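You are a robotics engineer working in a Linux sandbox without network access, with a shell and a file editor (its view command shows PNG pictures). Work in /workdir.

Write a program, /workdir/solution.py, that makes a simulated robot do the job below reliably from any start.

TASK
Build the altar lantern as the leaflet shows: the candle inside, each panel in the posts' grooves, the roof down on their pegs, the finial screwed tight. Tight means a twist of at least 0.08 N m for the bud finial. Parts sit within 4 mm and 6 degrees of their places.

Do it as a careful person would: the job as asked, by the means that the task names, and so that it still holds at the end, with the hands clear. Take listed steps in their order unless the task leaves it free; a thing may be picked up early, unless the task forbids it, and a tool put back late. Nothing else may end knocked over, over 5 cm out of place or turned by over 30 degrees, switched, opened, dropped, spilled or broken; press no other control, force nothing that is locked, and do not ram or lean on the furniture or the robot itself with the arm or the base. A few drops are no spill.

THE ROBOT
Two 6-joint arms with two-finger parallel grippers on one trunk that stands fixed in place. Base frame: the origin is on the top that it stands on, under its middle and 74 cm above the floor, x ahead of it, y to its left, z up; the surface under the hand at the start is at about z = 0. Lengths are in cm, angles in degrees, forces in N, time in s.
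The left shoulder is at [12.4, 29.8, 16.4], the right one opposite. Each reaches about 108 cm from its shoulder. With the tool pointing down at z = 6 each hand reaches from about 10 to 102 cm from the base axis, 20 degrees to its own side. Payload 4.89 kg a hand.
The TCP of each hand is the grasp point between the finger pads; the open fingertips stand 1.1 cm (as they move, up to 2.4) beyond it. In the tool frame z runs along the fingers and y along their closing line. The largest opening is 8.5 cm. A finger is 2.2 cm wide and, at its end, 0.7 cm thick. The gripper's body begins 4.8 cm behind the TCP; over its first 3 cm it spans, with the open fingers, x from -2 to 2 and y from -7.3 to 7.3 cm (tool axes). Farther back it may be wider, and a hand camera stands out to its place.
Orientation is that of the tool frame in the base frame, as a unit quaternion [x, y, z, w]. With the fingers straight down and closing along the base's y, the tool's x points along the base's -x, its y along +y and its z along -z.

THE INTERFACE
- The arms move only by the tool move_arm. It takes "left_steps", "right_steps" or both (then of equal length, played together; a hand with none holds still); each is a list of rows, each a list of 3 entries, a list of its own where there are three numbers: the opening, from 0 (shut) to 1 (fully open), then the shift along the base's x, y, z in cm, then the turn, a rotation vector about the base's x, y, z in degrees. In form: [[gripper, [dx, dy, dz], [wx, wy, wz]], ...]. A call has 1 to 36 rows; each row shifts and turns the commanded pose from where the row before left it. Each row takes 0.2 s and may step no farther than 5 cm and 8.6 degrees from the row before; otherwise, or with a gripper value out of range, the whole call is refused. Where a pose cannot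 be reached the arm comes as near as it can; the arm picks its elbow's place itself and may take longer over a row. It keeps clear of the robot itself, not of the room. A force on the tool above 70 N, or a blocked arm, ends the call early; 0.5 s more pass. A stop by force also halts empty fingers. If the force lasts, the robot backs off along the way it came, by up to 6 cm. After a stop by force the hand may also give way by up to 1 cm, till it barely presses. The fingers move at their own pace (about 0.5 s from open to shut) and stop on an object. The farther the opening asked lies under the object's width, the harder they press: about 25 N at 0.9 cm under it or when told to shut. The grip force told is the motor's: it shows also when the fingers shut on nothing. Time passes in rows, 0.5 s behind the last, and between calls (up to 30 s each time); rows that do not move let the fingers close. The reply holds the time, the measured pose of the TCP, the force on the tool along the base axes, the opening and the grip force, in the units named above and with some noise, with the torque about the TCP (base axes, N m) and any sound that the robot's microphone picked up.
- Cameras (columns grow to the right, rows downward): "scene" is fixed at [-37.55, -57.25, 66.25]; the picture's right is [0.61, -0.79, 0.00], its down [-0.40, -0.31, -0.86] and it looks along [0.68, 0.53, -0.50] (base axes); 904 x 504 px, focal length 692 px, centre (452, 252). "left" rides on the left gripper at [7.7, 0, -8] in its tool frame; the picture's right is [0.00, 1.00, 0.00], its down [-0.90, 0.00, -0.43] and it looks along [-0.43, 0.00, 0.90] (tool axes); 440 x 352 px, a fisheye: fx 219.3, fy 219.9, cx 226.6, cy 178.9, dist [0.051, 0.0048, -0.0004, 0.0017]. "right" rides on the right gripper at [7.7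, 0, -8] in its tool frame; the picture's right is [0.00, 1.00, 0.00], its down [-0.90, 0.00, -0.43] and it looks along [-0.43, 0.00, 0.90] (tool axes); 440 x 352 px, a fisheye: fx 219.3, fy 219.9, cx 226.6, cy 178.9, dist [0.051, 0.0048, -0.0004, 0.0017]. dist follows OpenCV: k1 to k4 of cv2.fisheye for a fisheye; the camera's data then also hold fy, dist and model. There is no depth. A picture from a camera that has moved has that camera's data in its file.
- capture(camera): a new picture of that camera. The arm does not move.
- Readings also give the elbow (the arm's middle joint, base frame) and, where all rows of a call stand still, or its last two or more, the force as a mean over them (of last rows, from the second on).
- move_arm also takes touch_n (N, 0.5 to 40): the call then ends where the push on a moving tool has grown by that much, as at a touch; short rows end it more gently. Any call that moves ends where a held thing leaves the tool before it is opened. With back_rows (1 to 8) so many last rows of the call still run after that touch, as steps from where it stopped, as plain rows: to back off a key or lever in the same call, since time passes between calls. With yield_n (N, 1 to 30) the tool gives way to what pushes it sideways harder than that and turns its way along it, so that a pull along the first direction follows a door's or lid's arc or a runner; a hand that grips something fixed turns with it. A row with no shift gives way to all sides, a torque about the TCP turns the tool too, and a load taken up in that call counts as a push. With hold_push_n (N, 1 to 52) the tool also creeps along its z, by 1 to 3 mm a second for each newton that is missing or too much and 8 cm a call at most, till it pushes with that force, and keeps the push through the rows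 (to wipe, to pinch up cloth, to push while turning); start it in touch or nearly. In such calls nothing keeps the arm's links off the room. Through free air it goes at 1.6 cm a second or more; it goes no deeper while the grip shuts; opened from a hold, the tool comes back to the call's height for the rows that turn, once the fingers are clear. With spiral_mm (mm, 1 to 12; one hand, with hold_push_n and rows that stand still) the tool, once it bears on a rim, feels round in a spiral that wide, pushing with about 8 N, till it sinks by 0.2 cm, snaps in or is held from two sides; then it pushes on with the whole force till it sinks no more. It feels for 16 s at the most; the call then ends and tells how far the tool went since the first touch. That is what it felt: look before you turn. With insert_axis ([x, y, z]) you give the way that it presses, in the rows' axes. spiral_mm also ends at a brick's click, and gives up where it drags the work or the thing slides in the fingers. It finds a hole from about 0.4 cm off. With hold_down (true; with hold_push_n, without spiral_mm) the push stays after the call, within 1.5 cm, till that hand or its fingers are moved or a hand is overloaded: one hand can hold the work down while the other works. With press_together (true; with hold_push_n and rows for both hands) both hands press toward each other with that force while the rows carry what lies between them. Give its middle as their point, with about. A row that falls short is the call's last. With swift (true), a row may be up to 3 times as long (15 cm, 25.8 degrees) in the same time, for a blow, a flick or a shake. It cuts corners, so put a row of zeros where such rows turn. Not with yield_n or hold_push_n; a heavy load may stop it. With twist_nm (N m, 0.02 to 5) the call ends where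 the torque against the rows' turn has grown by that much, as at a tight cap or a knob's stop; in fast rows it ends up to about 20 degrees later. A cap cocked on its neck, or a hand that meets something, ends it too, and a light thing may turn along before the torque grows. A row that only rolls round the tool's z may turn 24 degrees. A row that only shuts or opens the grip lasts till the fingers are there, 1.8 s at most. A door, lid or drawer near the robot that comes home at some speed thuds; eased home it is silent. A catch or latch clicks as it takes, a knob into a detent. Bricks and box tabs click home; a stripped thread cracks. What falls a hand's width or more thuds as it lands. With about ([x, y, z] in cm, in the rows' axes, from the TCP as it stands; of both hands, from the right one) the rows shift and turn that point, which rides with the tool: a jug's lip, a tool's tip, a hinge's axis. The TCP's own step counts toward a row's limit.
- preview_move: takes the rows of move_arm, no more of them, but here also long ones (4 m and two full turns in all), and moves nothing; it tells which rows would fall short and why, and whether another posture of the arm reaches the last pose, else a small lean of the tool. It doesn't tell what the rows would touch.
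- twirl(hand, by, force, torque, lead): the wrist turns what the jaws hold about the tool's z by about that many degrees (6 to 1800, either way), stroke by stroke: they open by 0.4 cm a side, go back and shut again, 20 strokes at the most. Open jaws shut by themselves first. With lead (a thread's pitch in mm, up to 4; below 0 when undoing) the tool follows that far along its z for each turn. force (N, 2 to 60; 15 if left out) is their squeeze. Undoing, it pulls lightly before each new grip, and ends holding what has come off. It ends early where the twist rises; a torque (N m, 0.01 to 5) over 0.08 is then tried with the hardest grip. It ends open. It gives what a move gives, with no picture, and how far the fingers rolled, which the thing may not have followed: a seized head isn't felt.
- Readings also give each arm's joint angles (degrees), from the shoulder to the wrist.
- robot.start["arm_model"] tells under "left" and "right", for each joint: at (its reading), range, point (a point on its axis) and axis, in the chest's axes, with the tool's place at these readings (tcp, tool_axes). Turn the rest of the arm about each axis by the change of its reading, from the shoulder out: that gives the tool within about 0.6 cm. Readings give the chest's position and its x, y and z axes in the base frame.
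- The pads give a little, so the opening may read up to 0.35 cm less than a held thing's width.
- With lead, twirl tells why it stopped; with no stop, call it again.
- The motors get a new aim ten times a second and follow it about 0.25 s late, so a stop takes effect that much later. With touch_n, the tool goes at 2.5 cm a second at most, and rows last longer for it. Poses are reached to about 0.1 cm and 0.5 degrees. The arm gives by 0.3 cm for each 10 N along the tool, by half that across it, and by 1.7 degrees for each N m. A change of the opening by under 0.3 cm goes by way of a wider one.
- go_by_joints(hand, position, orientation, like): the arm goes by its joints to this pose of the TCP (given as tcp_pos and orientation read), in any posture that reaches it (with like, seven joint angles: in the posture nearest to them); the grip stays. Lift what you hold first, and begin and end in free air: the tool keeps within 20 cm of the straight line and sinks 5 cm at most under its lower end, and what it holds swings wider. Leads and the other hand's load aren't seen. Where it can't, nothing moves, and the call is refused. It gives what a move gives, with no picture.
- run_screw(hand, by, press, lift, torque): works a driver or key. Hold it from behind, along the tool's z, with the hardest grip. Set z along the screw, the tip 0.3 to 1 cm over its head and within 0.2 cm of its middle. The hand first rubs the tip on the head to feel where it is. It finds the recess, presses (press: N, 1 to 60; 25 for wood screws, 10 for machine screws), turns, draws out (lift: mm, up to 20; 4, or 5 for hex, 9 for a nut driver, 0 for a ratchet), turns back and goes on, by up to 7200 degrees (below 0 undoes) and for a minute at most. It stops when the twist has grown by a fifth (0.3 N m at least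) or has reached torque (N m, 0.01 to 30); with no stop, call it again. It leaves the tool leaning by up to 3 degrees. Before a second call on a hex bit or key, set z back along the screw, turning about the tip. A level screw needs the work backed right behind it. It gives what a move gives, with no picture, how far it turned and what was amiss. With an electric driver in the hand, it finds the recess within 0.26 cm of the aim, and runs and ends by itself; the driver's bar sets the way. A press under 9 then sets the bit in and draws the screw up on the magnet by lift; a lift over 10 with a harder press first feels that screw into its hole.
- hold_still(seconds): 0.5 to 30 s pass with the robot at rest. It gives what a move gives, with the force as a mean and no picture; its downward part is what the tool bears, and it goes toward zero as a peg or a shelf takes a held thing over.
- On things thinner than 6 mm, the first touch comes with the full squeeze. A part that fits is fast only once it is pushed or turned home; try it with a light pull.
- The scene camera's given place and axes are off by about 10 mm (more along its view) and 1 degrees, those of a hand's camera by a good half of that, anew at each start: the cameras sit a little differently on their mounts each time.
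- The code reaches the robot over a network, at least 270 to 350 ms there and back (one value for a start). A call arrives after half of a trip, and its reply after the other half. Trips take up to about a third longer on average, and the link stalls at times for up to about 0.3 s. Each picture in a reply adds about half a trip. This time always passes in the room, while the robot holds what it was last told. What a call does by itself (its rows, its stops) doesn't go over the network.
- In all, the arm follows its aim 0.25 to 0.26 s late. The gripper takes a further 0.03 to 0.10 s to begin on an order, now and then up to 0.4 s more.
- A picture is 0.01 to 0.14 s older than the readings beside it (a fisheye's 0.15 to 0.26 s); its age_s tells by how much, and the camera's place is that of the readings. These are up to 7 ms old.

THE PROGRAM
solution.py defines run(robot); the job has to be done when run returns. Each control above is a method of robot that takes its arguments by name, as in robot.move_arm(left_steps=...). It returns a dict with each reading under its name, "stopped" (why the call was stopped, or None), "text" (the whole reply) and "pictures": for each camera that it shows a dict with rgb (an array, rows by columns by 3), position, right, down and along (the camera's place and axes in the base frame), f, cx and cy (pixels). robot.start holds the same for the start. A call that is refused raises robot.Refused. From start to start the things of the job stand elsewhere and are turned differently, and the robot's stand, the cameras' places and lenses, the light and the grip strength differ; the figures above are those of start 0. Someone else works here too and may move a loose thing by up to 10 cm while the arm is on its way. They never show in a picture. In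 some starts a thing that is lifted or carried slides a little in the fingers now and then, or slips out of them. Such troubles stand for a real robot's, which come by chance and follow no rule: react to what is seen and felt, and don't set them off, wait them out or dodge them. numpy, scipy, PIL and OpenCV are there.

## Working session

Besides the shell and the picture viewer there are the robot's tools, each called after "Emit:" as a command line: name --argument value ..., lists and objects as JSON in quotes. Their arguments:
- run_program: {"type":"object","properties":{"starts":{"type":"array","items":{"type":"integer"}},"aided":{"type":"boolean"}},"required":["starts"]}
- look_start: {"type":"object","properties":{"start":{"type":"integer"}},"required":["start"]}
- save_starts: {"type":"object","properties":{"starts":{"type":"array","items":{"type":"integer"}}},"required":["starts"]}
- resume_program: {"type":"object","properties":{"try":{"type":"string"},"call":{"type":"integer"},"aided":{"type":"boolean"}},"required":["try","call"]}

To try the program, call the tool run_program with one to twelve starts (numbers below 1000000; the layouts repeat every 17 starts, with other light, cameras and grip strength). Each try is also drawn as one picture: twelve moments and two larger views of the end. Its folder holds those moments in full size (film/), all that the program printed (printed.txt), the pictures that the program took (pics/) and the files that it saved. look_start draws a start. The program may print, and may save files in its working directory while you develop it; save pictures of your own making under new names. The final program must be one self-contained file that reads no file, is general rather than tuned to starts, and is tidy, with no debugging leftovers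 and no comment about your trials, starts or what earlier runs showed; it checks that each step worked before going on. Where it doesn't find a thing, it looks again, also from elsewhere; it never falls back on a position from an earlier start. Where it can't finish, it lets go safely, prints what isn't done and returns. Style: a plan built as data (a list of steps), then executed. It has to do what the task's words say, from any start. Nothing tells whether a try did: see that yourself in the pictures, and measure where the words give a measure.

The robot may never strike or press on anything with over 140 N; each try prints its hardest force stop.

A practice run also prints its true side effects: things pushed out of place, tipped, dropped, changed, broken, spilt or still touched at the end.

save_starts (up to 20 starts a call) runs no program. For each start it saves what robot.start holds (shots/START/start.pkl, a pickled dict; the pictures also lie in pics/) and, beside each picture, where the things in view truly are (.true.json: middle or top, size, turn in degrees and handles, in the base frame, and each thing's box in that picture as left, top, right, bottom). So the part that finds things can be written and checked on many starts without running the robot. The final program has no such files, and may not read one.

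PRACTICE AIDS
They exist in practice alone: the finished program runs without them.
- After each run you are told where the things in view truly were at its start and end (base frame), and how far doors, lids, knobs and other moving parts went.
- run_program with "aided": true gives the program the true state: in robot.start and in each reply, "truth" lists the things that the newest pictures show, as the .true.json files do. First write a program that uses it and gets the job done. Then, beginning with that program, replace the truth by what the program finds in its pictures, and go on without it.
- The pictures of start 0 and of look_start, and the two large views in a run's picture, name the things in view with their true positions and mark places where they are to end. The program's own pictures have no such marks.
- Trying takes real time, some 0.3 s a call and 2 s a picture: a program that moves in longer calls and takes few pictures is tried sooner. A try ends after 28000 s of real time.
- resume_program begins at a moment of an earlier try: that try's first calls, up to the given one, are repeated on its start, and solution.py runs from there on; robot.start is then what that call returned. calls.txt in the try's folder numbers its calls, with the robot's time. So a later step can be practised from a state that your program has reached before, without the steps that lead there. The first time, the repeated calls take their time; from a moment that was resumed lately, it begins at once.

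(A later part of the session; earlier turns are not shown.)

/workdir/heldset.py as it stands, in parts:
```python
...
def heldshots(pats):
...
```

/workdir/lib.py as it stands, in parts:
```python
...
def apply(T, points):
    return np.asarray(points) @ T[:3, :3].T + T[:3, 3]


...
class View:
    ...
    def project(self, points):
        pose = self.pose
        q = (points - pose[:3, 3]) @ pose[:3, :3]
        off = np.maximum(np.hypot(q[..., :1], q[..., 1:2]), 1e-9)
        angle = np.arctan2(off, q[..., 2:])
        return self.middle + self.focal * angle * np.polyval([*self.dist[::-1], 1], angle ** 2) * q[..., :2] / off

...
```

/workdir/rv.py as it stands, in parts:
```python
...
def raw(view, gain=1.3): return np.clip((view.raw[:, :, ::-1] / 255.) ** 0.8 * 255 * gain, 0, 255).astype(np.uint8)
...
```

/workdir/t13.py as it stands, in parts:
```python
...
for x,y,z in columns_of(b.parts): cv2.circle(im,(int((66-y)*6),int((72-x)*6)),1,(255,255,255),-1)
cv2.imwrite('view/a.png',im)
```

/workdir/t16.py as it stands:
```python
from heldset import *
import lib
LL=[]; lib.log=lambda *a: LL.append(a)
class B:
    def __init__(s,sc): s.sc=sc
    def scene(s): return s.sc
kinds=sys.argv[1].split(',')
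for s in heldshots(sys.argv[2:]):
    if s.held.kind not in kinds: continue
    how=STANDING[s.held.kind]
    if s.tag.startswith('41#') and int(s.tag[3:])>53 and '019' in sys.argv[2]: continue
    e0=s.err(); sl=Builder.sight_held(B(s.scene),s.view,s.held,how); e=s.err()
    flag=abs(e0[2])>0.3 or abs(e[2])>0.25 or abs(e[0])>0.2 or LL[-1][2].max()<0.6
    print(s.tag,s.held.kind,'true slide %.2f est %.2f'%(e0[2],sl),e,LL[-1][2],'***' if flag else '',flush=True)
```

```bash
cd /workdir; for s in 45 62; do echo == $s; awk '/STEP panel 1/{f=1} f' runs/021_start$s/log.txt | grep -v preview | head -90 | cut -c1-230; done
```

```text
== 45
STEP panel 1 cpu 83
grasps [('l', array([0., 0.]), 180, -2.8), ('l', array([0., 0.]), 0, -2.5), ('l', array([ 0., 15.]), 180, -1.3)] 12
approach left [0. 0.] 180 room 2.5 2.5
   [634] l 18r  pose=[33.43 15.8  14.78  8.15  0.01 -0.11] miss=[-1.39 -0.88 -0.24] F=[-0.7 -0.7  0. ] w=1.77 g=0.1  
   look #58
sight panel rack 0.85 663 [0.   0.01 0.   0.   0.   0.09]
   [636] l 2r {'touch_n': 6} pose=[33.67 15.87 14.48  8.15  0.   -0.  ] miss=[-0.09 -0.7  -0.23] F=[ 0.5  0.3 -0.2] w=1.77 g=0.0  
   [638] l 2r {'touch_n': 6} pose=[33.54 15.86 14.12  8.15  0.   -0.  ] miss=[-0.68 -1.02 -0.91] F=[-0.4  0.3  0. ] w=1.77 g=0.0  
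   [639] l 2r {'touch_n': 6} pose=[33.55 15.88 13.94  8.15  0.01 -0.11] miss=[-0.92 -1.12 -0.13] F=[-0.1  0.2 -0.1] w=1.77 g=0.1  
   [640] l 2r {'touch_n': 6} pose=[33.63 15.97 13.56  8.15  0.   -0.  ] miss=[-0.37 -0.36 -0.58] F=[-0.3 -0.4 -0.8] w=1.77 g=0.0  
   [641] l 2r {'touch_n': 6} pose=[33.63 15.97 13.56  8.15  0.   -0.  ] miss=[ 0.02  0.22 -0.93] F=[-0.8  0.  -0.2] w=1.77 g=0.0  
   [643] l 2r {'touch_n': 6} pose=[33.49 15.98 13.66  8.15  0.   -0.  ] miss=[-1.    0.9  -0.28] F=[-0.8 -0.3 -0.2] w=1.77 g=0.1  
   [644] l 2r {'touch_n': 6} pose=[33.58 15.91 13.68  8.15  0.   -0.  ] miss=[-0.83  0.85  0.36] F=[0.  0.7 1.1] w=1.77 g=0.0  
   [646] l 7r {'touch_n': 6} pose=[33.74 15.92 10.32  8.14  0.01 -0.11] miss=[ 0.77  0.95 -0.44] F=[-0.5 -0.3 -1.1] w=1.77 g=0.1  
   [648] l 2r {'touch_n': 6} pose=[33.52 15.82 10.16  8.15  0.   -0.  ] miss=[ 0.15  0.13 -0.24] F=[ 0.  -0.2  0.3] w=1.77 g=0.2  
   [649] l 2r {'touch_n': 6} pose=[33.65 15.92  9.96  8.15  0.   -0.  ] miss=[ 0.96  0.51 -0.37] F=[-0.2  0.2  0. ] w=1.77 g=0.1  
   [651] l 2r {'touch_n': 6} pose=[33.51 15.84  9.74  8.15  0.   -0.  ] miss=[ 0.1  -0.11 -0.77] F=[ 0.1 -0.3  0. ] w=1.77 g=0.1  
   [652] l 2r {'touch_n': 6} pose=[33.63 15.91  9.62  8.14  0.   -0.  ] miss=[ 0.73  0.13 -0.85] F=[-0.1  0.3 -0.7] w=1.77 g=0.0  
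   [654] l 2r  pose=[33.63 15.91  9.62  8.14  0.   -0.  ] miss=[ 0.73  0.13 -0.85] F=[ 0.7 -0.3 -0.4] w=0.5 g=38.4  
   [656] l 7r  pose=[33.58 15.96 12.69  8.15  0.01 -0.11] miss=[ 0.23  0.63 -0.15] F=[-0.2  0.1 -0.5] w=0.5 g=37.7  
   look #59
held panel [0.55 0.46 0.49 0.53 0.19 0.17 0.14 0.15] foot [-0.   -0.1   0.08] turn [ 0.16 -0.04 -0.32]
travel left [ 30.17  -1.4   25.62 -71.89   0.16  -0.04] room 2.5
   [662] l 19r  pose=[ 30.05  -1.11  25.6  -71.86   0.03  -0.16] miss=[-1.18  2.91 -0.2 ] F=[-0.2  0.8  0.5] w=0.5 g=38.1  
   look #60
held panel [0.88 0.81 0.65 0.65 0.6  0.56 0.59 0.61] foot [-0.02  0.06  0.11] turn [-0.07 -0.15  0.11]
sight base 0.95 731 [ 0.01 -0.04  0.    0.    0.    0.  ]
PROBE panel [0. 0. 0.]
   [665] l 3r {'touch_n': 6} pose=[ 30.19  -1.59  24.9  -71.86   0.03  -0.16] miss=[-0.02 -1.5  -0.19] F=[ 0.8 -0.2  0.3] w=0.5 g=37.7  
   [667] l 3r {'touch_n': 6} pose=[ 30.2   -1.51  24.17 -71.86   0.03  -0.16] miss=[ 0.55 -1.83 -0.56] F=[0.4 0.4 0.3] w=0.5 g=37.7  
   [668] l 3r {'touch_n': 6} pose=[ 30.18  -1.49  23.53 -71.86   0.03  -0.16] miss=[ 0.9  -2.13 -0.21] F=[ 0.7 -0.4 -0.6] w=0.5 g=38.1  
   [670] l 3r {'touch_n': 6} pose=[ 30.1   -1.51  22.74 -71.86   0.03  -0.16] miss=[ 0.5  -2.66 -1.01] F=[-0.1  1.   0.5] w=0.5 g=37.9  
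   [671] l 2r {'touch_n': 6} pose=[ 30.21  -1.51  22.74 -71.86   0.03  -0.16] miss=[ 1.35 -3.16 -1.65] F=[ 0.2 -0.9 -1. ] w=0.5 g=37.7  
   [672] l 2r {'touch_n': 6} pose=[ 30.11  -1.52  22.84 -71.86   0.03  -0.16] miss=[ 0.98 -3.75 -1.29] F=[-0.2  0.2 -0.8] w=0.5 g=38.0  
   [674] l 2r {'touch_n': 6} pose=[ 30.14  -1.42  22.81 -71.86   0.03  -0.16] miss=[ 1.11 -3.33 -1.43] F=[-0.2 -0.4 -1. ] w=0.5 g=38.2  
   [677] l 11r {'touch_n': 4} pose=[ 30.13  -1.34  21.64 -71.86   0.03  -0.16] miss=[ 1.01 -2.53 -0.73] F=[ 0.7  0.4 -0.2] w=0.5 g=38.0  
ENTRY False foot mm [-1.03  0.33 92.2 ]
   [684] l 29r {'touch_n': 5} pose=[ 30.1   -1.4   12.44 -71.86   0.03  -0.16] miss=[ 0.71 -3.13  5.47] F=[ 0.3 -0.2  0.5] w=0.5 g=38.2 stopped in row 29 (left hand): the force on the tool changed by as much as was asked; the comm
HOME True foot mm [-0.55 -0.14  0.2 ]
   [685] l 2r  pose=[ 30.09  -1.4   12.44 -71.86   0.03  -0.16] miss=[ 0.61 -3.13  0.  ] F=[-0.3  0.5 -0.1] w=1.67 g=0.1  
   [687] l 7r  pose=[ 30.09  -1.25  17.53 -71.86   0.03  -0.16] miss=[ 0.61 -1.63 -1.14] F=[0.7 0.  0.3] w=1.67 g=0.1  
   look #61
sight base 0.82 917 [-0.01 -0.    0.    0.    0.   -0.1 ]
INSPECT panel 0.81 54 [-0.06  0.01 -0.12 -0.1  -0.19  0.05]
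STEP panel 2 cpu 87
grasps [('l', array([0., 0.]), 180, -2.9), ('l', array([0., 0.]), 0, -2.4), ('l', array([ 0., 15.]), 180, -1.4)] 12
approach left [0. 0.] 180 room 2.5 2.5
   [695] l 18r  pose=[33.28 18.61 14.76  8.26  0.1   0.24] miss=[ 1.33 -2.56 -0.44] F=[ 0.7 -0.3  0.5] w=1.67 g=0.0  
   look #62
sight panel rack 0.80 613 [ 0.    0.01  0.    0.    0.   -0.12]
   [697] l 3r {'touch_n': 6} pose=[33.17 19.03 14.47  8.26  0.1   0.24] miss=[ 0.96  1.51 -0.32] F=[-0.5 -0.5 -0.5] w=1.67 g=0.0  
   [698] l 2r {'touch_n': 6} pose=[33.13 18.84 14.28  8.26  0.21  0.25] miss=[0.8  1.12 0.67] F=[-0.6  0.2 -0.2] w=1.67 g=0.1  
   [700] l 2r {'touch_n': 6} pose=[32.99 18.76 13.9   8.26  0.1   0.24] miss=[-0.67  0.01  0.24] F=[ 0.6 -0.3  0.1] w=1.67 g=0.0  
   [701] l 2r {'touch_n': 6} pose=[33.14 18.82 13.65  8.26  0.1   0.24] miss=[-0.36 -0.34  0.7 ] F=[0.8 0.2 1. ] w=1.67 g=0.1  
   [702] l 2r {'touch_n': 6} pose=[33.14 18.93 13.56  8.26  0.1   0.24] miss=[-0.35  0.29  0.17] F=[0.2 0.7 0.2] w=1.67 g=0.1  
   [704] l 2r {'touch_n': 6} pose=[33.13 18.81 13.65  8.26  0.21  0.25] miss=[-0.44 -0.5   0.71] F=[ 0.2 -1.2  0. ] w=1.67 g=0.1  
   [705] l 2r {'touch_n': 6} pose=[33.16 18.92 13.55  8.26  0.1   0.24] miss=[-0.22  0.05  0.08] F=[-0.6  0.1 -0.3] w=1.67 g=0.1  
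   [707] l 7r {'touch_n': 6} pose=[33.18 18.94 10.35  8.26  0.21  0.25] miss=[-0.02  0.25 -0.42] F=[-0.1 -0.3 -0.2] w=1.67 g=0.1  
   [709] l 2r {'touch_n': 6} pose=[33.08 18.88 10.18  8.26  0.21  0.25] miss=[-0.69  0.14 -0.25] F=[-0.4 -1.1 -0.4] w=1.67 g=0.0  
   [710] l 2r {'touch_n': 6} pose=[33.27 18.95  9.96  8.26  0.22  0.13] miss=[ 0.74  0.85 -0.51] F=[-1.2 -0.2  0.1] w=1.67 g=0.0  
   [712] l 2r {'touch_n': 6} pose=[33.1  18.79  9.71  8.26  0.21  0.25] miss=[ 0.09 -0.18 -1.21] F=[-0.7 -0.6  0.3] w=1.67 g=0.0  
   [713] l 2r {'touch_n': 6} pose=[33.1  18.79  9.71  8.26  0.1   0.24] miss=[-0.22 -0.89 -0.33] F=[ 0.7 -0.5  0.1] w=1.67 g=0.0  
   [714] l 2r {'touch_n': 6} pose=[33.14 18.96  9.62  8.26  0.1   0.24] miss=[-0.14  0.1  -0.35] F=[-0.2  0.3 -0.2] w=1.67 g=0.1  
   [716] l 2r {'touch_n': 6} pose=[33.22 18.94  9.6   8.26  0.1   0.24] miss=[ 0.67  0.55 -0.39] F=[0.5 0.5 0. ] w=1.67 g=0.0  
   [717] l 2r {'touch_n': 6} pose=[33.1  18.84  9.6   8.26  0.21  0.25] miss=[ 0.12  0.04 -0.39] F=[ 0.7 -0.4  0.2] w=1.67 g=0.0  
   [719] l 2r  pose=[33.1  18.84  9.61  8.26  0.1   0.24] miss=[ 0.12  0.04 -0.29] F=[0.5 0.3 1.1] w=0.48 g=38.1  
   [721] l 7r  pose=[33.11 18.76 12.7   8.26  0.1   0.24] miss=[ 0.22 -0.76  0.61] F=[-1.2  0.2 -0.3] w=0.48 g=37.9  
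   look #63
held panel [0.47 0.35 0.48 0.51 0.31 0.33 0.34 0.38] foot [ 0.03 -0.01  1.29] turn [-0.01  0.15 -0.05]
   look #64
held panel [0.59 0.38 0.34 0.38 0.37 0.33 0.35 0.31] foot [ 0.01 -0.    0.01] turn [-0.04  0.05 -0.04]
sight panel rack 0.84 479 [0.01 0.01 0.   0.   0.   0.02]
PROBE panel [0. 0. 0.]
   [725] l 2r {'touch_n': 6} pose=[33.11 18.86 12.8   8.26  0.1   0.24] miss=[-0.14 -0.67  0.64] F=[ 0.3 -1.1  0.6] w=0.48 g=37.9  
   [726] l 2r {'touch_n': 6} pose=[33.11 18.86 12.8   8.26  0.1   0.24] miss=[-0.36 -0.82 -0.33] F=[-0.5 -0.1 -0.5] w=0.48 g=38.2  
   [728] l 2r {'touch_n': 6} pose=[33.22 19.02 12.96  8.26  0.1   0.24] miss=[ 0.52  0.63 -0.17] F=[ 0.2 -0.3 -0.4] w=0.48 g=37.8  
   [729] l 2r {'touch_n': 6} pose=[33.08 18.86 13.09  8.26  0.1   0.24] miss=[-0.23  0.16  0.1 ] F=[-0.2  0.5 -0.6] w=0.48 g=38.1  
   [730] l 2r {'touch_n': 6} pose=[33.2  18.97 13.08  8.26  0.1   0.24] miss=[0.51 1.11 0.01] F=[ 0.3 -1.   0.1] w=0.48 g=38.2  
   [732] l 2r {'touch_n': 6} pose=[33.09 18.87 13.07  8.26  0.1   0.24] miss=[-0.1   0.84 -0.16] F=[-0.4  0.   0.4] w=0.48 g=38.4  
   [735] l 11r {'touch_n': 4} pose=[33.1  18.86 11.8   8.26  0.22  0.13] miss=[ 0.    0.74 -0.54] F=[ 0.5  0.5 -0.4] w=0.48 g=38.6  
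ENTRY False foot mm [-0.6   0.09  9.11]
   [737] l 5r {'touch_n': 5} pose=[33.15 18.77 10.3   8.15  0.21  0.25] miss=[ 0.5  -0.16 -0.43] F=[-0.8  0.4 -0.6] w=0.48 g=38.3  
HOME False foot mm [-0.02 -0.88 -5.89]
   [739] l 9r  pose=[33.2  18.74 14.73  8.26  0.1   0.24] miss=[ 1.   -0.46 -0.01] F=[-0.3 -0.8 -0.2] w=0.48 g=38.3  
   look #65
held panel [0.7  0.62 0.62 0.63 0.61 0.72 0.64 0.6 ] foot [0.06 0.02 2.15] turn [-0.06  0.27 -0.02]
sight panel rack 0.82 526 [-0.04 -0.01  0.    0.    0.   -0.07]
PROBE panel [0. 0. 0.]
ENTRY False foot mm [ 0.13 -1.09 16.93]
   [743] l 5r {'hold_push_n': 7, 'insert_axis': [0, 0, -1]} pose=[33.17 18.75 13.53  8.26  0.22  0.13] miss=[  0.7   -0.36 -12.01] F=[-0.2 -0.2  0.2] w=0.48 g=38.0  
== 62
STEP panel 1 cpu 83
grasps [('l', array([0., 0.]), 180, -2.8), ('l', array([0., 0.]), 0, -2.5), ('l', array([ 0., 15.]), 180, -1.3)] 12
approach left [0. 0.] 180 room 2.5 2.5
   [585] l 18r  pose=[33.54 15.88 14.78  8.15  0.01 -0.11] miss=[-0.04  0.1  -0.24] F=[ 0.3 -0.1 -0.1] w=1.74 g=0.1  
   look #58
sight panel rack 0.80 690 [-0.03  0.02  0.    0.    0.   -0.05]
   [587] l 2r {'touch_n': 6} pose=[33.57 15.86 14.52  8.15  0.01 -0.11] miss=[ 0.57 -0.19  0.17] F=[ 0.2  0.1 -0.1] w=1.74 g=0.1  
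   [588] l 2r {'touch_n': 6} pose=[33.57 15.87 14.14  8.15  0.01 -0.11] miss=[ 1.1  -0.31 -0.58] F=[-0.4 -0.4  0.2] w=1.74 g=0.0  
   [590] l 2r {'touch_n': 6} pose=[33.55 15.86 13.97  8.15  0.01 -0.11] miss=[ 1.44 -0.55  0.4 ] F=[-0.5  0.3 -0.3] w=1.74 g=0.1  
   [591] l 2r {'touch_n': 6} pose=[33.55 15.88 13.6   8.15  0.01 -0.11] miss=[ 1.81 -0.57  0.36] F=[-0.1 -0.4 -0.1] w=1.74 g=0.1  
   [593] l 7r {'touch_n': 6} pose=[33.47 15.95 10.45  8.15  0.01 -0.11] miss=[1.01 0.13 0.86] F=[-0.7  0.9 -0.7] w=1.74 g=0.1  
   [594] l 2r {'touch_n': 6} pose=[33.47 15.94 10.19  8.15  0.01 -0.11] miss=[0.75 0.54 0.38] F=[-0.9 -0.5 -0.1] w=1.74 g=0.0  
   [596] l 2r {'touch_n': 6} pose=[33.49 15.84 10.02  8.15  0.01 -0.11] miss=[ 0.69 -0.04  0.65] F=[-1.5  0.2 -0.1] w=1.74 g=0.0  
   [597] l 2r {'touch_n': 6} pose=[33.5  15.85  9.79  8.15  0.01 -0.11] miss=[ 0.68 -0.32  0.45] F=[-0.1  0.4  0.2] w=1.74 g=0.1  
   [598] l 2r {'touch_n': 6} pose=[33.39 15.93  9.64  8.15  0.01 -0.11] miss=[-0.44  0.18  0.85] F=[-0.2 -0.1 -0.1] w=1.74 g=0.0  
   [599] l 2r {'touch_n': 6} pose=[33.51 15.85  9.54  8.15  0.01 -0.11] miss=[-0.14 -0.28  0.17] F=[-0.3 -0.5  0.5] w=1.74 g=0.1  
   [601] l 2r  pose=[33.51 15.86  9.54  8.15  0.01 -0.11] miss=[-0.14 -0.18  0.17] F=[-0.3  0.5 -1. ] w=0.45 g=34.0  
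   [603] l 7r  pose=[33.57 15.8  12.58  8.15  0.01 -0.11] miss=[ 0.46 -0.78  0.57] F=[0.2 0.5 0.3] w=0.45 g=33.8  
   look #59
held panel [0.56 0.44 0.46 0.52 0.56 0.54 0.49 0.51] foot [-0.    0.02 -0.13] turn [-0.05  0.01 -0.04]
travel left [ 30.06  -1.34  25.54 -71.72  -0.05   0.01] room 2.5
   [609] l 19r  pose=[ 30.01  -1.53  25.33 -71.61  -0.09   0.07] miss=[-0.53 -1.9  -2.1 ] F=[ 0.3  0.1 -0.2] w=0.45 g=34.1  
   look #60
held panel [0.87 0.82 0.63 0.62 0.61 0.59 0.62 0.62] foot [-0.04 -0.01 -0.13] turn [ 0.04 -0.19  0.09]
sight base 0.95 762 [-0.01 -0.02  0.    0.    0.   -0.02]
PROBE panel [0. 0. 0.]
   [612] l 3r {'touch_n': 6} pose=[ 30.09  -1.17  24.76 -71.61  -0.09   0.07] miss=[0.14 0.11 0.78] F=[ 0.6  0.2 -0.5] w=0.45 g=34.5  
   [613] l 3r {'touch_n': 6} pose=[ 30.12  -1.34  24.17 -71.61  -0.09   0.07] miss=[ 0.82 -0.47  1.61] F=[ 1.   0.1 -0.2] w=0.45 g=34.2  
   [615] l 3r {'touch_n': 6} pose=[ 30.04  -1.32  23.44 -71.61  -0.09   0.07] miss=[ 0.64 -0.5   1.46] F=[0.3 0.7 0.4] w=0.45 g=34.0  
   [616] l 3r {'touch_n': 6} pose=[ 29.94  -1.28  22.74 -71.61  -0.09   0.07] miss=[-0.37 -0.18  1.46] F=[ 0.1 -0.4 -0.4] w=0.45 g=34.3  
   [617] l 2r {'touch_n': 6} pose=[ 30.02  -1.28  22.75 -71.61  -0.09   0.07] miss=[-0.39  0.07  1.56] F=[-0.3 -0.1 -0.8] w=0.45 g=34.4  
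   [620] l 11r {'touch_n': 4} pose=[ 30.08  -1.3   21.5  -71.61  -0.09   0.07] miss=[ 0.21 -0.13  1.66] F=[0.  0.6 0.9] w=0.45 g=34.8  
ENTRY False foot mm [ 0.02  0.39 91.6 ]
   [627] l 28r {'touch_n': 5} pose=[ 30.09  -1.28  12.36 -71.61  -0.09   0.07] miss=[0.31 0.07 7.86] F=[ 0.  -1.2  0.3] w=0.45 g=34.1 stopped in row 28 (left hand): the force on the tool changed by as much as was asked; the comman
HOME True foot mm [-0.14  0.55  0.2 ]
   [628] l 2r  pose=[ 30.09  -1.28  12.35 -71.61  -0.09   0.07] miss=[ 0.31  0.07 -0.1 ] F=[-0.4 -0.2 -0.3] w=1.7 g=0.1  
   [630] l 7r  pose=[ 30.04  -1.35  17.57 -71.61  -0.09   0.07] miss=[-0.19 -0.63  0.06] F=[ 0.1 -0.3  0.2] w=1.7 g=0.1  
   look #61
sight base 0.87 923 [ 0.04  0.02  0.    0.    0.   -0.06]
INSPECT panel 0.91 48 [-0.04  0.02 -0.15 -0.1  -0.15  0.01]
STEP panel 2 cpu 87
grasps [('l', array([0., 0.]), 180, -2.9), ('l', array([0., 0.]), 0, -2.4), ('l', array([ 0., 15.]), 180, -1.4)] 12
approach left [0. 0.] 180 room 2.5 2.5
   [637] l 18r  pose=[33.16 19.07 14.89  8.26  0.23  0.02] miss=[0.83 2.13 0.86] F=[ 0.4  0.2 -0.5] w=1.7 g=0.0  
   look #62
sight panel rack 0.83 622 [ 0.05 -0.07  0.    0.    0.   -0.08]
   [640] l 3r {'touch_n': 6} pose=[33.21 18.64 14.51  8.26  0.23  0.02] miss=[ 1.31 -1.51  0.01] F=[ 0.2 -0.2 -0.1] w=1.7 g=0.0  
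   [641] l 2r {'touch_n': 6} pose=[33.07 18.81 14.13  8.26  0.23  0.02] miss=[ 0.53 -1.32 -0.77] F=[-0.6  0.  -0.1] w=1.7 g=0.0  
   [642] l 2r {'touch_n': 6} pose=[33.12 18.8  13.9   8.26  0.23  0.02] miss=[ 0.54 -1.27 -0.44] F=[ 0.1  0.4 -0.5] w=1.7 g=0.1  
   [643] l 2r {'touch_n': 6} pose=[33.15 18.79 13.64  8.26  0.23  0.02] miss=[ 0.74 -1.3  -0.08] F=[-0.5 -0.4 -0.7] w=1.7 g=0.0  
   [645] l 7r {'touch_n': 6} pose=[33.18 18.72 10.39  8.26  0.23  0.02] miss=[ 1.04 -2.   -0.18] F=[0.4 0.1 0. ] w=1.7 g=0.1  
   [647] l 2r {'touch_n': 6} pose=[33.18 18.72 10.2   8.26  0.23  0.02] miss=[ 1.43 -2.56 -0.11] F=[ 0.3 -1.1  0.5] w=1.7 g=0.1  
   [648] l 2r {'touch_n': 6} pose=[33.14 18.82  9.96  8.26  0.23  0.02] miss=[ 1.41 -2.13 -0.51] F=[ 0.2 -0.5 -0.5] w=1.7 g=0.1  
   [649] l 2r {'touch_n': 6} pose=[33.15 18.82  9.81  8.26  0.23  0.02] miss=[ 1.58 -1.9  -0.21] F=[ 0.5 -1.   0.8] w=1.7 g=0.0  
   [650] l 2r {'touch_n': 6} pose=[33.07 18.81  9.62  8.26  0.23  0.02] miss=[ 0.93 -1.77 -0.01] F=[0.8 0.4 0.1] w=1.7 g=0.1  
   [652] l 2r {'touch_n': 6} pose=[33.07 18.71  9.5   8.26  0.23  0.02] miss=[ 0.43 -2.62 -1.05] F=[ 0.3 -0.4  0.5] w=1.7 g=0.1  
   [653] l 2r {'touch_n': 6} pose=[33.15 18.81  9.59  8.26  0.23  0.02] miss=[ 0.74 -2.27 -0.95] F=[-0.1  0.1  0.7] w=1.7 g=0.1  
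   [654] l 2r  pose=[33.15 18.8   9.59  8.26  0.23  0.02] miss=[ 0.74 -2.37 -0.95] F=[ 1.   0.6 -0.2] w=0.48 g=34.5  
   [656] l 7r  pose=[33.09 18.88 12.64  8.26  0.23  0.02] miss=[ 0.14 -1.57 -0.45] F=[0.  0.2 0. ] w=0.48 g=34.0  
   look #63
held panel [0.55 0.43 0.54 0.52 0.58 0.55 0.49 0.49] foot [ 0.   -0.01  1.62] turn [ 0.02  0.01 -0.06]
   look #64
held panel [0.62 0.53 0.48 0.49 0.48 0.44 0.44 0.48] foot [ 0. -0. -0.] turn [ 0.02  0.01 -0.02]
sight panel rack 0.86 509 [-0.04  0.01  0.    0.    0.    0.01]
PROBE panel [0. 0. 0.]
ENTRY False foot mm [-0.26  1.2  14.33]
   [660] l 5r {'hold_push_n': 7, 'insert_axis': [0, 0, -1]} pose=[33.07 18.91 11.46  8.26  0.23  0.02] miss=[ -0.06  -1.27 -12.25] F=[-0.4  0.1  0. ] w=0.48 g=33.8  
PUSHED 0 foot mm [-0.33  1.51  2.53]
   [662] l 3r {'touch_n': 5} pose=[33.09 18.97 10.62  8.26  0.12 -0.11] miss=[ 0.14 -0.67  0.13] F=[ 0.  -0.3 -0.1] w=0.48 g=34.0  
HOME False foot mm [-0.28  1.88 -5.87]
   [664] l 9r  pose=[33.01 18.94 14.99  8.26  0.23  0.02] miss=[-0.66 -0.97 -0.04] F=[-0.2 -0.1 -1.4] w=0.48 g=34.5  
   look #65
held panel [0.78 0.68 0.63 0.73 0.74 0.72 0.7  0.71] foot [-0.01  0.01  0.02] turn [ 0.01 -0.04  0.09]
sight panel rack 0.85 537 [-0.02  0.14  0.    0.    0.    0.14]
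PROBE panel [0. 0. 0.]
   [667] l 3r {'touch_n': 6} pose=[33.2  18.93 14.59  8.26  0.23  0.02] miss=[ 0.49 -0.66 -0.09] F=[-0.2 -0.3 -0.1] w=0.48 g=34.0  
   [668] l 3r {'touch_n': 6} pose=[33.1  18.78 14.27  8.26  0.23  0.02] miss=[ 0.36 -1.83  0.66] F=[-0.2 -0.2 -0.1] w=0.48 g=33.9  
   [670] l 3r {'touch_n': 6} pose=[33.08 18.85 13.77  8.26  0.23  0.02] miss=[ 0.22 -2.   -0.03] F=[ 0.6 -0.2  0.4] w=0.48 g=33.8  
   [671] l 2r {'touch_n': 6} pose=[33.07 18.93 13.38  8.26  0.23  0.02] miss=[ 0.02 -1.52 -0.3 ] F=[0.6 0.2 0.6] w=0.48 g=33.6  
   [674] l 11r {'touch_n': 4} pose=[33.09 18.93 12.21  8.26  0.23  0.02] miss=[ 0.22 -1.52  0.23] F=[0.7 0.6 0.4] w=0.48 g=34.5  
ENTRY False foot mm [ 0.04  0.41 10.03]
   [676] l 5r {'touch_n': 5} pose=[33.04 19.   10.66  8.26  0.11  0.01] miss=[-0.28 -0.82  0.76] F=[0.2 0.2 0.4] w=0.48 g=34.0  
HOME False foot mm [-0.37  0.96 -5.47]
   [678] l 9r  pose=[33.17 18.97 15.    8.26  0.23  0.02] miss=[ 1.02 -1.12  0.69] F=[-0.6  0.  -0.7] w=0.48 g=34.0  
   look #66
held panel [0.76 0.7  0.65 0.66 0.65 0.71 0.7  0.71] foot [-0.01 -0.    0.  ] turn [ 0.01 -0.04  0.05]
sight panel rack 0.83 539 [0.02 0.09 0.   0.   0.   0.11]
PROBE panel [0.71 0.71 0.  ]
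   [681] l 3r {'touch_n': 6} pose=[33.19 19.06 14.56  8.26  0.23  0.02] miss=[ 1.19 -0.92  0.27] F=[-0.1 -0.6 -0.7] w=0.48 g=34.4  
   [682] l 2r {'touch_n': 6} pose=[33.07 19.07 14.18  8.26  0.23  0.02] miss=[ 0.21 -0.82  0.31] F=[ 0.4  0.8 -0.9] w=0.48 g=33.9  
```

```bash
cd /workdir; awk '/STEP panel 1/{f=1} f' runs/021_start50/log.txt | grep -v preview | head -90 | cut -c1-230; export OMP_NUM_THREADS=1; python t16.py panel 021
```

```text
STEP panel 1 cpu 84
grasps [('r', array([0., 0.]), 0, -2.6), ('r', array([0., 0.]), 180, -2.6), ('r', array([-180.,    0.]), 180, -2.6)] 12
approach right [0. 0.] 0 room 2.5 2.5
   [592] r 17r  pose=[40.43 29.59 14.63 -2.75  0.12  0.11] miss=[-0.37 -2.1  -1.74] F=[ 1.  -0.7  0.2] w=1.62 g=0.0  
   look #57
sight panel rack 0.80 677 [-0.01  0.05  0.    0.    0.    0.04]
   [594] r 2r {'touch_n': 6} pose=[40.46 29.87 14.43 -2.75  0.12  0.11] miss=[-0.2   0.24 -0.66] F=[-0.5  0.4  0.6] w=1.62 g=0.1  
   [596] r 2r {'touch_n': 6} pose=[40.44 29.88 14.13 -2.75  0.12  0.11] miss=[-0.4   0.54 -0.9 ] F=[0.4 0.4 0.4] w=1.62 g=0.1  
   [597] r 2r {'touch_n': 6} pose=[40.44 29.88 13.9  -2.75  0.12  0.11] miss=[-0.56  0.81 -0.57] F=[-0.5 -0.3  0.9] w=1.62 g=0.1  
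   [598] r 2r {'touch_n': 6} pose=[40.45 29.86 13.56 -2.75  0.12  0.11] miss=[-0.62  0.88 -1.02] F=[0.2 0.2 0.5] w=1.62 g=0.0  
   [600] r 7r {'touch_n': 6} pose=[40.44 30.03 10.48 -2.75  0.    0.11] miss=[-0.72  2.58 -0.22] F=[-0.8  0.2 -0.4] w=1.62 g=0.1  
   [601] r 2r {'touch_n': 6} pose=[40.4  29.83 10.31 -2.75  0.12  0.11] miss=[-1.28  2.43  0.28] F=[-1.2  0.3 -0.1] w=1.62 g=0.0  
   [603] r 2r {'touch_n': 6} pose=[40.42 29.82 10.05 -2.75  0.12  0.11] miss=[-1.56  2.2   0.05] F=[-1.7  0.5  0.6] w=1.62 g=0.1  
   [604] r 2r {'touch_n': 6} pose=[40.52 29.87  9.85 -2.75  0.12  0.11] miss=[-0.88  2.49  0.3 ] F=[ 0.6  0.6 -0.3] w=1.62 g=0.1  
   [605] r 2r {'touch_n': 6} pose=[40.46 29.79  9.54 -2.75  0.12  0.11] miss=[-1.    1.89 -0.3 ] F=[-0.5  0.5  1. ] w=1.62 g=0.1  
   [606] r 2r {'touch_n': 6} pose=[40.44 29.79  9.65 -2.75  0.12  0.11] miss=[-1.2   1.44  0.32] F=[-0.1 -0.1 -0.2] w=1.62 g=0.1  
   [608] r 2r {'touch_n': 6} pose=[40.5  29.81  9.6  -2.75  0.12  0.11] miss=[-0.76  1.19  0.22] F=[ 0.  -0.2  0.5] w=1.62 g=0.1  
   [609] r 2r {'touch_n': 6} pose=[40.5  29.81  9.6  -2.75  0.12  0.11] miss=[-0.44  0.91  0.22] F=[-1.  -0.4  0.2] w=1.62 g=0.1  
   [610] r 2r  pose=[40.5  29.81  9.6  -2.75  0.12  0.11] miss=[-0.44  0.91  0.22] F=[ 0.   0.6 -0.4] w=0.5 g=29.9  
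   [612] r 7r  pose=[40.52 29.91 12.57 -2.75  0.12  0.11] miss=[-0.24  1.91 -0.08] F=[ 1.6  0.8 -0.5] w=0.5 g=29.2  
   look #58
held panel [0.46 0.23 0.44 0.47 0.48 0.47 0.44 0.43] foot [ 0.01 -0.    1.64] turn [0.04 0.02 0.02]
   look #59
held panel [0.34 0.26 0.27 0.42 0.41 0.4  0.47 0.31] foot [ 0.   -0.01  2.39] turn [ 0.03  0.02 -0.03]
sight panel rack 0.80 576 [-0.    0.08 -0.    0.    0.    0.02]
PROBE panel [0. 0. 0.]
ENTRY False foot mm [  0.09  -0.02 -10.54]
CRASH Traceback (most recent call last):
  File "solution.py", line 1474, in move
    self.lift(part, grasp)
    ~~~~~~~~~^^^^^^^^^^^^^
  File "solution.py", line 1391, in lift
    raise Trouble(f'the {part.kind} slid in the fingers')
<run_path>.Trouble: the panel slid in the fingers

During handling of the above exception, another exception occurred:

Traceback (most recent call last):
  File "solution.py", line 1616, in run
    builder.perform(to_do[0])
    ~~~~~~~~~~~~~~~^^^^^^^^^^
  File "solution.py", line 1559, in perform
    return step.action(self, part, Seat(self.things[step.onto], step.local, step.entry))
           ~~~~~~~~~~~^^^^^^^^^^^^^^^^^^^^^^^^^^^^^^^^^^^^^^^^^^^^^^^^^^^^^^^^^^^^^^^^^^
  File "solution.py", line 1510, in mount
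    self.move(part, seat)
    ~~~~~~~~~^^^^^^^^^^^^
  File "solution.py", line 1480, in move
    self.put_back(part, grasp, origin)
    ~~~~~~~~~~~~~^^^^^^^^^^^^^^^^^^^^^
  File "solution.py", line 1460, in put_back
    self.insert(part, origin, grasp)
    ~~~~~~~~~~~^^^^^^^^^^^^^^^^^^^^^
  File "solution.py", line 1440, in insert
    if self.feel_in(part, grasp, seated, seat.entry):
       ~~~~~~~~~~~~^^^^^^^^^^^^^^^^^^^^^^^^^^^^^^^^^
  File "solution.py", line 1417, in feel_in
    touched = touched and height() < 0.18 or arm.lower(height() + 0.6, 0.35, 5)
                                             ~~~~~~~~~^^^^^^^^^^^^^^^^^^^^^^^^^
  File "solution.py", line 331, in lower
    return self.send([(-UP * distance / count, STILL[1])] * count, touch_n=touch)
           ~~~~~~~~~^^^^^^^^^^^^^^^^^^^^^^^^^^^^^^^^^^^^^^^^^^^^^^^^^^^^^^^^^^^^^
  File "solution.py", line 282, in send
    self.read(self.robot.move_arm(**{f'{self.side}_steps': steps}, **options))
              ~~~~~~~~~~~~~~~~~~~^^^^^^^^^^^^^^^^^^^^^^^^^^^^^^^^^^^^^^^^^^^^
Refused: the rows must be a list of 1 to 36 entries

travel right [40.52 29.91 24.57 -2.65  0.08  0.09] room 2.5
   [617] r 6r  pose=[40.4  30.12 24.63 -2.75  0.12  0.11] miss=[-1.2  2.1  0.6] F=[ 0.3 -0.3 -0.3] w=0.5 g=28.8  
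45#59 panel true slide -0.03 est 0.08 [ 0.04  0.04 -0.03] [0.55 0.46 0.49 0.53 0.19 0.17 0.14 0.15] ***
45#60 panel true slide -0.02 est 0.11 [ 0.08  0.02 -0.02] [0.88 0.81 0.65 0.65 0.6  0.56 0.59 0.61] 
45#63 panel true slide -0.00 est 1.29 [ 0.    0.04 -1.29] [0.47 0.35 0.48 0.51 0.31 0.33 0.34 0.38] ***
45#64 panel true slide -1.29 est 0.01 [-0.    0.05 -1.29] [0.59 0.38 0.34 0.38 0.37 0.33 0.35 0.31] ***
45#65 panel true slide -1.26 est 2.15 [-0.04 -0.04 -3.41] [0.7  0.62 0.62 0.63 0.61 0.72 0.64 0.6 ] ***
45#66 panel true slide -3.47 est -0.03 [ 0.03 -0.04 -3.47] [0.67 0.61 0.62 0.61 0.63 0.64 0.53 0.52] ***
45#67 panel true slide -3.47 est 2.10 [-0.04  0.03 -5.56] [0.51 0.45 0.54 0.51 0.48 0.59 0.4  0.41] ***
50#58 panel true slide -0.03 est 1.64 [-0.04 -0.02 -1.67] [0.46 0.23 0.44 0.47 0.48 0.47 0.44 0.43] ***
50#59 panel true slide -1.67 est 2.39 [-0.04 -0.01 -4.05] [0.34 0.26 0.27 0.42 0.41 0.4  0.47 0.31] ***
62#59 panel true slide 0.04 est -0.13 [-0.02 -0.02  0.04] [0.56 0.44 0.46 0.52 0.56 0.54 0.49 0.51] ***
62#60 panel true slide -0.01 est -0.13 [-0.02 -0.03 -0.01] [0.87 0.82 0.63 0.62 0.61 0.59 0.62 0.62] 
62#63 panel true slide 0.05 est 1.62 [ 0.06  0.02 -1.57] [0.55 0.43 0.54 0.52 0.58 0.55 0.49 0.49] ***
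62#64 panel true slide -1.57 est -0.00 [ 0.06  0.02 -1.57] [0.62 0.53 0.48 0.49 0.48 0.44 0.44 0.48] ***
62#65 panel true slide -1.62 est 0.02 [-0.01 -0.06 -1.62] [0.78 0.68 0.63 0.73 0.74 0.72 0.7  0.71] ***
62#66 panel true slide -1.61 est 0.00 [ 0.04  0.02 -1.61] [0.76 0.7  0.65 0.66 0.65 0.71 0.7  0.71] ***
62#67 panel true slide -1.61 est 0.00 [ 0.06 -0.05 -1.61] [0.49 0.41 0.38 0.43 0.46 0.43 0.48 0.48] ***
62#68 panel true slide -1.57 est -0.01 [ 0.07 -0.08 -1.57] [0.77 0.68 0.64 0.73 0.75 0.65 0.7  0.69] ***
62#69 panel true slide -1.61 est -0.00 [ 0.06 -0.05 -1.61] [0.76 0.7  0.65 0.64 0.74 0.64 0.72 0.72] ***
62#70 panel true slide -1.63 est -0.02 [ 0.05 -0.   -1.63] [0.76 0.69 0.65 0.66 0.64 0.72 0.68 0.72] ***
62#72 panel true slide -0.00 est 1.93 [-0.03  0.03 -1.93] [0.55 0.42 0.52 0.56 0.54 0.56 0.48 0.46] ***
62#73 panel true slide -1.93 est -0.06 [-0.03  0.03 -1.93] [0.62 0.5  0.46 0.48 0.43 0.5  0.47 0.37] ***
62#74 panel true slide -1.94 est -0.08 [-0.04 -0.02 -1.94] [0.77 0.65 0.63 0.64 0.72 0.71 0.69 0.59] ***
62#75 panel true slide -1.95 est -0.12 [-0.01 -0.03 -1.95] [0.77 0.66 0.64 0.71 0.72 0.7  0.7  0.6 ] ***
62#76 panel true slide -1.90 est -0.18 [ 0.   -0.06 -1.9 ] [0.78 0.64 0.64 0.64 0.6  0.72 0.71 0.63] ***
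62#77 panel true slide -1.95 est -0.09 [-0.04 -0.03 -1.95] [0.78 0.67 0.63 0.65 0.73 0.72 0.72 0.58] ***
62#78 panel true slide -1.93 est -0.10 [ 0.02 -0.03 -1.93] [0.76 0.64 0.63 0.65 0.71 0.72 0.71 0.59] ***
62#80 panel true slide -0.02 est 1.68 [-0.07  0.01 -1.7 ] [0.54 0.47 0.55 0.55 0.59 0.55 0.52 0.47] ***
62#81 panel true slide -1.70 est 0.07 [-0.07  0.01 -1.7 ] [0.62 0.51 0.5  0.47 0.5  0.45 0.54 0.53] ***
62#82 panel true slide -1.67 est -0.02 [ 0.03 -0.06 -1.67] [0.77 0.67 0.65 0.63 0.73 0.66 0.73 0.73] ***
62#83 panel true slide -1.67 est -0.09 [-0.06 -0.06 -1.67] [0.75 0.68 0.66 0.63 0.73 0.66 0.73 0.73] ***
62#85 panel true slide 0.01 est 1.68 [ 0.08 -0.01 -1.67] [0.51 0.4  0.54 0.53 0.57 0.53 0.46 0.49] ***
62#86 panel true slide -1.67 est 0.03 [ 0.08 -0.01 -1.67] [0.59 0.53 0.47 0.49 0.45 0.39 0.5  0.46] ***
62#87 panel true slide -1.68 est 0.01 [ 0.05 -0.06 -1.68] [0.76 0.69 0.66 0.65 0.63 0.64 0.68 0.66] ***
62#88 panel true slide -1.74 est -0.08 [ 0.11 -0.03 -1.74] [0.75 0.7  0.64 0.64 0.7  0.72 0.7  0.68] ***
62#90 panel true slide 0.31 est 1.31 [-2.27 -0.03 -1.  ] [0.46 0.39 0.38 0.48 0.46 0.45 0.42 0.37] ***
62#91 panel true slide -1.00 est 0.08 [-2.27 -0.03 -1.  ] [0.55 0.47 0.44 0.39 0.35 0.32 0.35 0.34] ***
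62#92 panel true slide -1.04 est 2.78 [-2.21 -0.07 -3.83] [0.47 0.41 0.41 0.42 0.42 0.47 0.45 0.49] ***
```

```bash
cd /workdir; export OMP_NUM_THREADS=1; cat > t18.py <<'E'
from heldset import *
want=['45#59','45#63','50#58','62#63','45#60']
ims=[]
def crop(s):
    im=raw(s.view); c=int(s.view.project(apply(s.held.pose,[0,0,8.]))[0])
    im=cv2.resize(im[90:352,c-30:c+30],None,fx=3,fy=3,interpolation=cv2.INTER_CUBIC)
    cv2.putText(im,'%s %.1f'%(s.tag,s.err()[2]),(2,14),0,0.5,(255,255,255),1)
    for p in ([2.88,0,10],[-2.88,0,10],[2.88,0,0],[-2.88,0,0]):
        u=s.view.project(apply(s.held.pose,p)); cv2.line(im,(0,int((u[1]+.5-90)*3)),(25,int((u[1]+.5-90)*3)),(0,255,255),1)
    return im
for s in heldshots(['021']):
    if s.tag in want: ims.append(crop(s))
for s in heldshots(['016','017','018','019','020']):
    if s.held.kind=='panel' and abs(s.err()[2])>0.4 and len(ims)<11: ims.append(crop(s)); print(s.tag,s.err(),s.o['width'],s.true['tilt'])
cv2.imwrite('view/a.png',np.hstack(ims))
E
python t18.py; awk '/STEP panel 1/{f=1} f' runs/020_start50/log.txt | grep -v preview | tail -50 | cut -c1-250
```

```text
   [702] r 7r {'touch_n': 6} pose=[40.6  35.85 10.31 -2.75 -0.11] miss=[-0.8   0.07 -0.87] F=[-0.6  0.5 -0.1] w=1.69 g=0.0  
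   [703] r 2r {'touch_n': 6} pose=[40.78 35.9  10.11 -2.75 -0.11] miss=[-0.63  0.16 -1.09] F=[-0.2 -0.1 -0.8] w=1.69 g=0.1  
   [704] r 2r {'touch_n': 6} pose=[40.8  35.91  9.97 -2.75 -0.11] miss=[-0.3   0.25 -0.79] F=[-0.3 -0.2  0. ] w=1.69 g=0.1  
   [705] r 2r {'touch_n': 6} pose=[40.82 35.82  9.79 -2.75 -0.11] miss=[ 0.19 -0.58 -0.74] F=[-0.3  0.3  0.2] w=1.69 g=0.0  
   [706] r 2r {'touch_n': 6} pose=[40.79 35.93  9.56 -2.75 -0.11] miss=[ 0.34 -0.13 -1.14] F=[-0.1  0.3 -0.3] w=1.69 g=0.2  
   [708] r 2r  pose=[40.79 35.93  9.57 -2.75 -0.11] miss=[ 0.34 -0.13 -1.04] F=[-1.   0.1  0.1] w=0.49 g=29.4  
   [710] r 7r  pose=[40.78 35.93 12.61 -2.75 -0.11] miss=[ 0.24 -0.13 -0.64] F=[-0.1 -0.4  0.2] w=0.32 g=26.7  
travel right [31.33 12.43 24.56 41.57  0.  ] room 0.5
   [714] r 12r  pose=[31.38 12.51 24.57 41.69 -0.13] miss=[0.51 0.78 0.1 ] F=[ 0.3  0.5 -0.5] w=0.32 g=27.0  
   look #57
held panel [0.32 0.25 0.23 0.17 0.19 0.18] foot [0. 0. 0.] turn [0. 0. 0.]
sight base 0.85 781 [ 0.02 -0.    0.    0.    0.    0.05]
PROBE panel [0. 0. 0.]
   [717] r 3r {'touch_n': 6} pose=[31.33 12.38 24.04 41.69 -0.13] miss=[-0.18  0.17 -0.71] F=[-0.4 -0.2 -0.8] w=0.32 g=26.6  
   [718] r 3r {'touch_n': 6} pose=[31.39 12.39 23.64 41.69 -0.13] miss=[-0.09  0.11 -0.44] F=[-0.7  0.6 -0.2] w=0.32 g=26.7  
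   [720] r 3r {'touch_n': 6} pose=[31.39 12.33 23.15 41.69 -0.13] miss=[-0.12 -0.56 -0.94] F=[0.1 0.7 0. ] w=0.31 g=26.5  
   [721] r 2r {'touch_n': 6} pose=[31.36 12.43 22.84 41.69 -0.13] miss=[-0.46 -0.11 -0.14] F=[-1.2 -0.3 -0.1] w=0.31 g=26.5  
   [724] r 12r {'touch_n': 4} pose=[31.3  12.39 21.44 41.69 -0.13] miss=[-1.06 -0.51 -0.84] F=[ 0.4  0.7 -0.3] w=0.31 g=26.8  
ENTRY False foot mm [-0.76  0.56 90.8 ]
   [727] r 28r {'touch_n': 5} pose=[31.45 12.35 18.48 41.69 -0.13] miss=[ 0.44 -0.91 66.36] F=[0.7 1.  0.3] w=0.0 g=26.0 stopped in row 10 (right hand): the held thing left the tool; the commanded pose is now the measured one 
CRASH Traceback (most recent call last):
  File "solution.py", line 1343, in run
    log('STEP', step.name, 'cpu %.0f' % (time.process_time() - t0)); step.action(b, step)
                                                                     ~~~~~~~~~~~^^^^^^^^^
  File "solution.py", line 1255, in mount
    self.insert(part, seat, grasp)
    ~~~~~~~~~~~^^^^^^^^^^^^^^^^^^^
  File "solution.py", line 1228, in insert
    if self.feel_in(arm, part, seated, seat.entry):
       ~~~~~~~~~~~~^^^^^^^^^^^^^^^^^^^^^^^^^^^^^^^
  File "solution.py", line 1207, in feel_in
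    touched = arm.lower(height() + 0.6, 0.35, 5)
  File "solution.py", line 319, in lower
    return self.send([(-UP * distance / count, STILL[1])] * count, touch_n=touch)
           ~~~~~~~~~^^^^^^^^^^^^^^^^^^^^^^^^^^^^^^^^^^^^^^^^^^^^^^^^^^^^^^^^^^^^^
  File "solution.py", line 281, in send
    raise Slipped('it slipped out of the fingers')
<run_path>.Slipped: it slipped out of the fingers

LOST AT [31.4  12.37  9.32]
   [728] r 2r  pose=[31.44 12.35 18.47 41.69 -0.13] miss=[-0.1  0.  -0.1] F=[ 0.7  0.1 -0.3] w=5.0 g=0.2  
   [732] r 12r  pose=[31.41 12.4  28.48 41.69 -0.13] miss=[-0.4  0.5 -0. ] F=[ 0.   0.8 -0.5] w=5.0 g=0.0  
   [737] r 22r  pose=[  34.     22.41   29.89 -104.79   -0.  ] miss=[-0.84  0.16 -0.19] F=[ 0.2  0.1 -0.3] w=5.0 g=0.1  
   look #58
   [741] r 10r  pose=[ 24.03  19.75  29.87 -44.92   0.21] miss=[-0.26  0.43 -0.39] F=[-0.4  0.4  0. ] w=5.0 g=0.0  
   look #59
   [746] r 14r  pose=[24.05  4.95 29.85 45.03  0.15] miss=[-0.06 -0.75 -0.59] F=[ 0.4 -0.5  0.8] w=5.0 g=0.1  
   look #60
   [750] r 14r  pose=[ 38.59   5.05  29.83 135.08   0.17] miss=[-1.47  0.25 -0.79] F=[-0.4  0.8  0.5] w=5.0 g=0.2  
   look #61Traceback (most recent call last):
  File "/workdir/t18.py", line 13, in <module>
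    for s in heldshots(['016','017','018','019','020']):
             ~~~~~~~~~^^^^^^^^^^^^^^^^^^^^^^^^^^^^^^^^^
  File "/workdir/heldset.py", line 9, in heldshots
    if any(c=='hand' for _,_,c in o['parts']):
                                  ~^^^^^^^^^
KeyError: 'parts'
```

```bash
cd /workdir; export OMP_NUM_THREADS=1; sed -i "s/\['016','017','018','019','020'\]/['018','019','020']/" t18.py; sed -i "s/if any(c=='hand' for _,_,c in o\['parts'\])/if any(c=='hand' for _,_,c in o.get('parts',[]))/" heldset.py; python t18.py; python heldset.py 017 018 019 020; grep -h "w=0.[0-4]" runs/0{17,18,19,20}_*/log.txt | grep -o "w=0.[0-9]*" | sort | uniq -c
```

```text
41#52 [0.04 0.   1.18] 0.49 0
41#53 [0.07 0.04 1.24] 0.49 0
41#54 [0.15 0.03 1.12] 0.49 0
41#55 [0.06 0.03 1.2 ] 0.49 0
41#56 [ 0.13 -0.08  1.15] 0.49 0
41#57 [ 0.09 -0.03  1.15] 0.49 0

5: can-0.1 pos0.0 pos-0.0(t1) pos-0.1 pos-0.1 pos-0.0 pos-0.1(t1) pos-0.1(t1) pos-0.1(t1) pos-0.1 pos-0.1(t1) 
6: can-0.1(t1) pos-0.0 pos-0.1(t1) pos0.0(t1) pos-0.1(t1) pos-0.0(t1) pos-0.0(t1) pos-0.1(t1) pos-0.1 pos-0.1 pos-0.1(t1) 
34: can0.0 pos0.1 pos-0.1 pos-0.0 pos-0.0 pos0.1 pos0.0 pan0.0 pan0.0 pan0.0 pan-0.0 pan0.0 pan0.0 roo0.1 fin0.0 
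35: can0.0(t1) pos0.0 pos0.0 pos-0.0 pos0.1 pos-0.0 pos0.0 pan-0.0 pan0.0 pan-0.0 pan0.0 pan-0.1 pan0.1 roo0.1 fin0.0 
37: can0.0 pos0.1 pos-0.0 pos0.1 pos-0.0 pos-0.0 pos0.1 pos0.0 pos-0.1 pos-0.1 pan-0.0 pan-0.0 pan0.0 pan-0.0 pan0.0(t1) pan0.0 roo0.1 fin0.1 
39: can0.0 pos0.0 pos-0.0 pos0.0 pos0.0 pos0.0 pos-0.0 pos-0.0 pan0.0 pan0.0 pan0.0 pan-0.0 pan0.1 pan0.0 roo0.1 fin0.0 
40: can0.0 pos0.0 pos-0.0 pos0.0 pos0.0 pos0.1 pos0.0 pos-0.0 pan-0.0 pan0.0 pan-0.0 pan0.0 pan-0.1 pan-0.0 roo0.0 fin0.0(t1) 
41: can0.0 pos0.0 pos0.0 pos-0.0 pos0.0 pos0.1 pos0.0 pan1.2 pan1.2 pan1.1(x0.2) pan1.2 pan1.2 pan1.1 pan1.1 pan1.1(x0.2) pan1.1 pan1.1 
242: can-0.0 pos-0.0 pos-0.0 pos0.0 pos0.0 pos-0.0 pos-0.1 pan-0.0 pan-0.1 pan-0.0 pan0.0 pan0.0 pan0.6 roo0.1 fin-0.1 
36: can0.0 pos-0.0 pos0.0 pos-0.0 pos0.0 pos0.0 pos-0.0 pan-0.0 pan0.0(t1) pan0.0 pan-0.0 pan0.1 pan-0.0 roo0.1 fin0.0 
41: can0.1 pos0.0 pos0.0 pos0.0 pos0.0 pos-0.0 pos-0.0 pos0.0 pan-0.0 pan0.0 pan-0.1 pan0.0 pan0.0 pan0.0 roo0.1 fin0.0 
42: can-0.0 pos0.0 pos-0.0 pos0.1(t1) pos-0.0 pos-0.0 pos-0.0 pan-0.0 pan0.0 pan-0.1(t1) pan0.0 pan2.7 pan0.0 pan-0.0 roo0.0 fin0.1 
43: can-0.0 pos0.0 pos-0.0 pos0.0 pos0.0 pos-0.0 pos0.0 pan-0.0 pan0.0 pan0.1 pan-0.1 pan-0.0 pan-0.0 roo0.0(x0.2) fin0.0 
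44: can0.0 can0.2 pos0.0 pos-0.0 pos0.0 pos-0.0 pos0.0(t1) pos0.0 pos-0.0 pan-0.1 pan0.1 pan-0.0 pan0.0 pan-0.0 pan-0.0 roo0.0 fin0.1 
46: can0.0 pos0.1 pos-0.0 pos0.0 pos-0.0 pos-0.1 pos-0.0 pan-0.0 pan0.0 pan-0.0 pan-0.1 pan0.0 pan-0.0 pan0.0 roo0.0 fin0.1 
47: can0.1 pos0.0 pos-0.0 pos-0.0 pos-0.0 pos0.0 pos0.1 pos0.0 pan-0.0 pan-0.0 pan0.0 pan-0.0 pan-0.0 pan-0.0 roo0.1 fin0.0 
48: can0.4(t1) pos-0.0 pos-0.0 pos-0.0 pos-0.0 pos0.0 pos0.0 pan0.0 pan0.0 pan0.0 pan-0.0 pan-0.1 pan-0.0 roo0.2 fin0.1 
49: can-0.0 pos-0.0 pos-0.0 pos-0.0 pos0.1 pos0.0 pos-0.0 pan-0.0 pan-0.0 pan0.0 pan-0.1 pan-0.0 pan0.0 roo0.1 fin-0.0 
50: can-0.0 pos0.0 pos-0.0 pos-0.1 pos0.0 pos0.1(t1) pos-0.0 pan0.0 pan-0.0 pan3.0(t7)       1 w=0.0
      3 w=0.31
      4 w=0.32
      5 w=0.36
      9 w=0.44
      6 w=0.45
     93 w=0.46
    233 w=0.47
    247 w=0.48
    299 w=0.49
```

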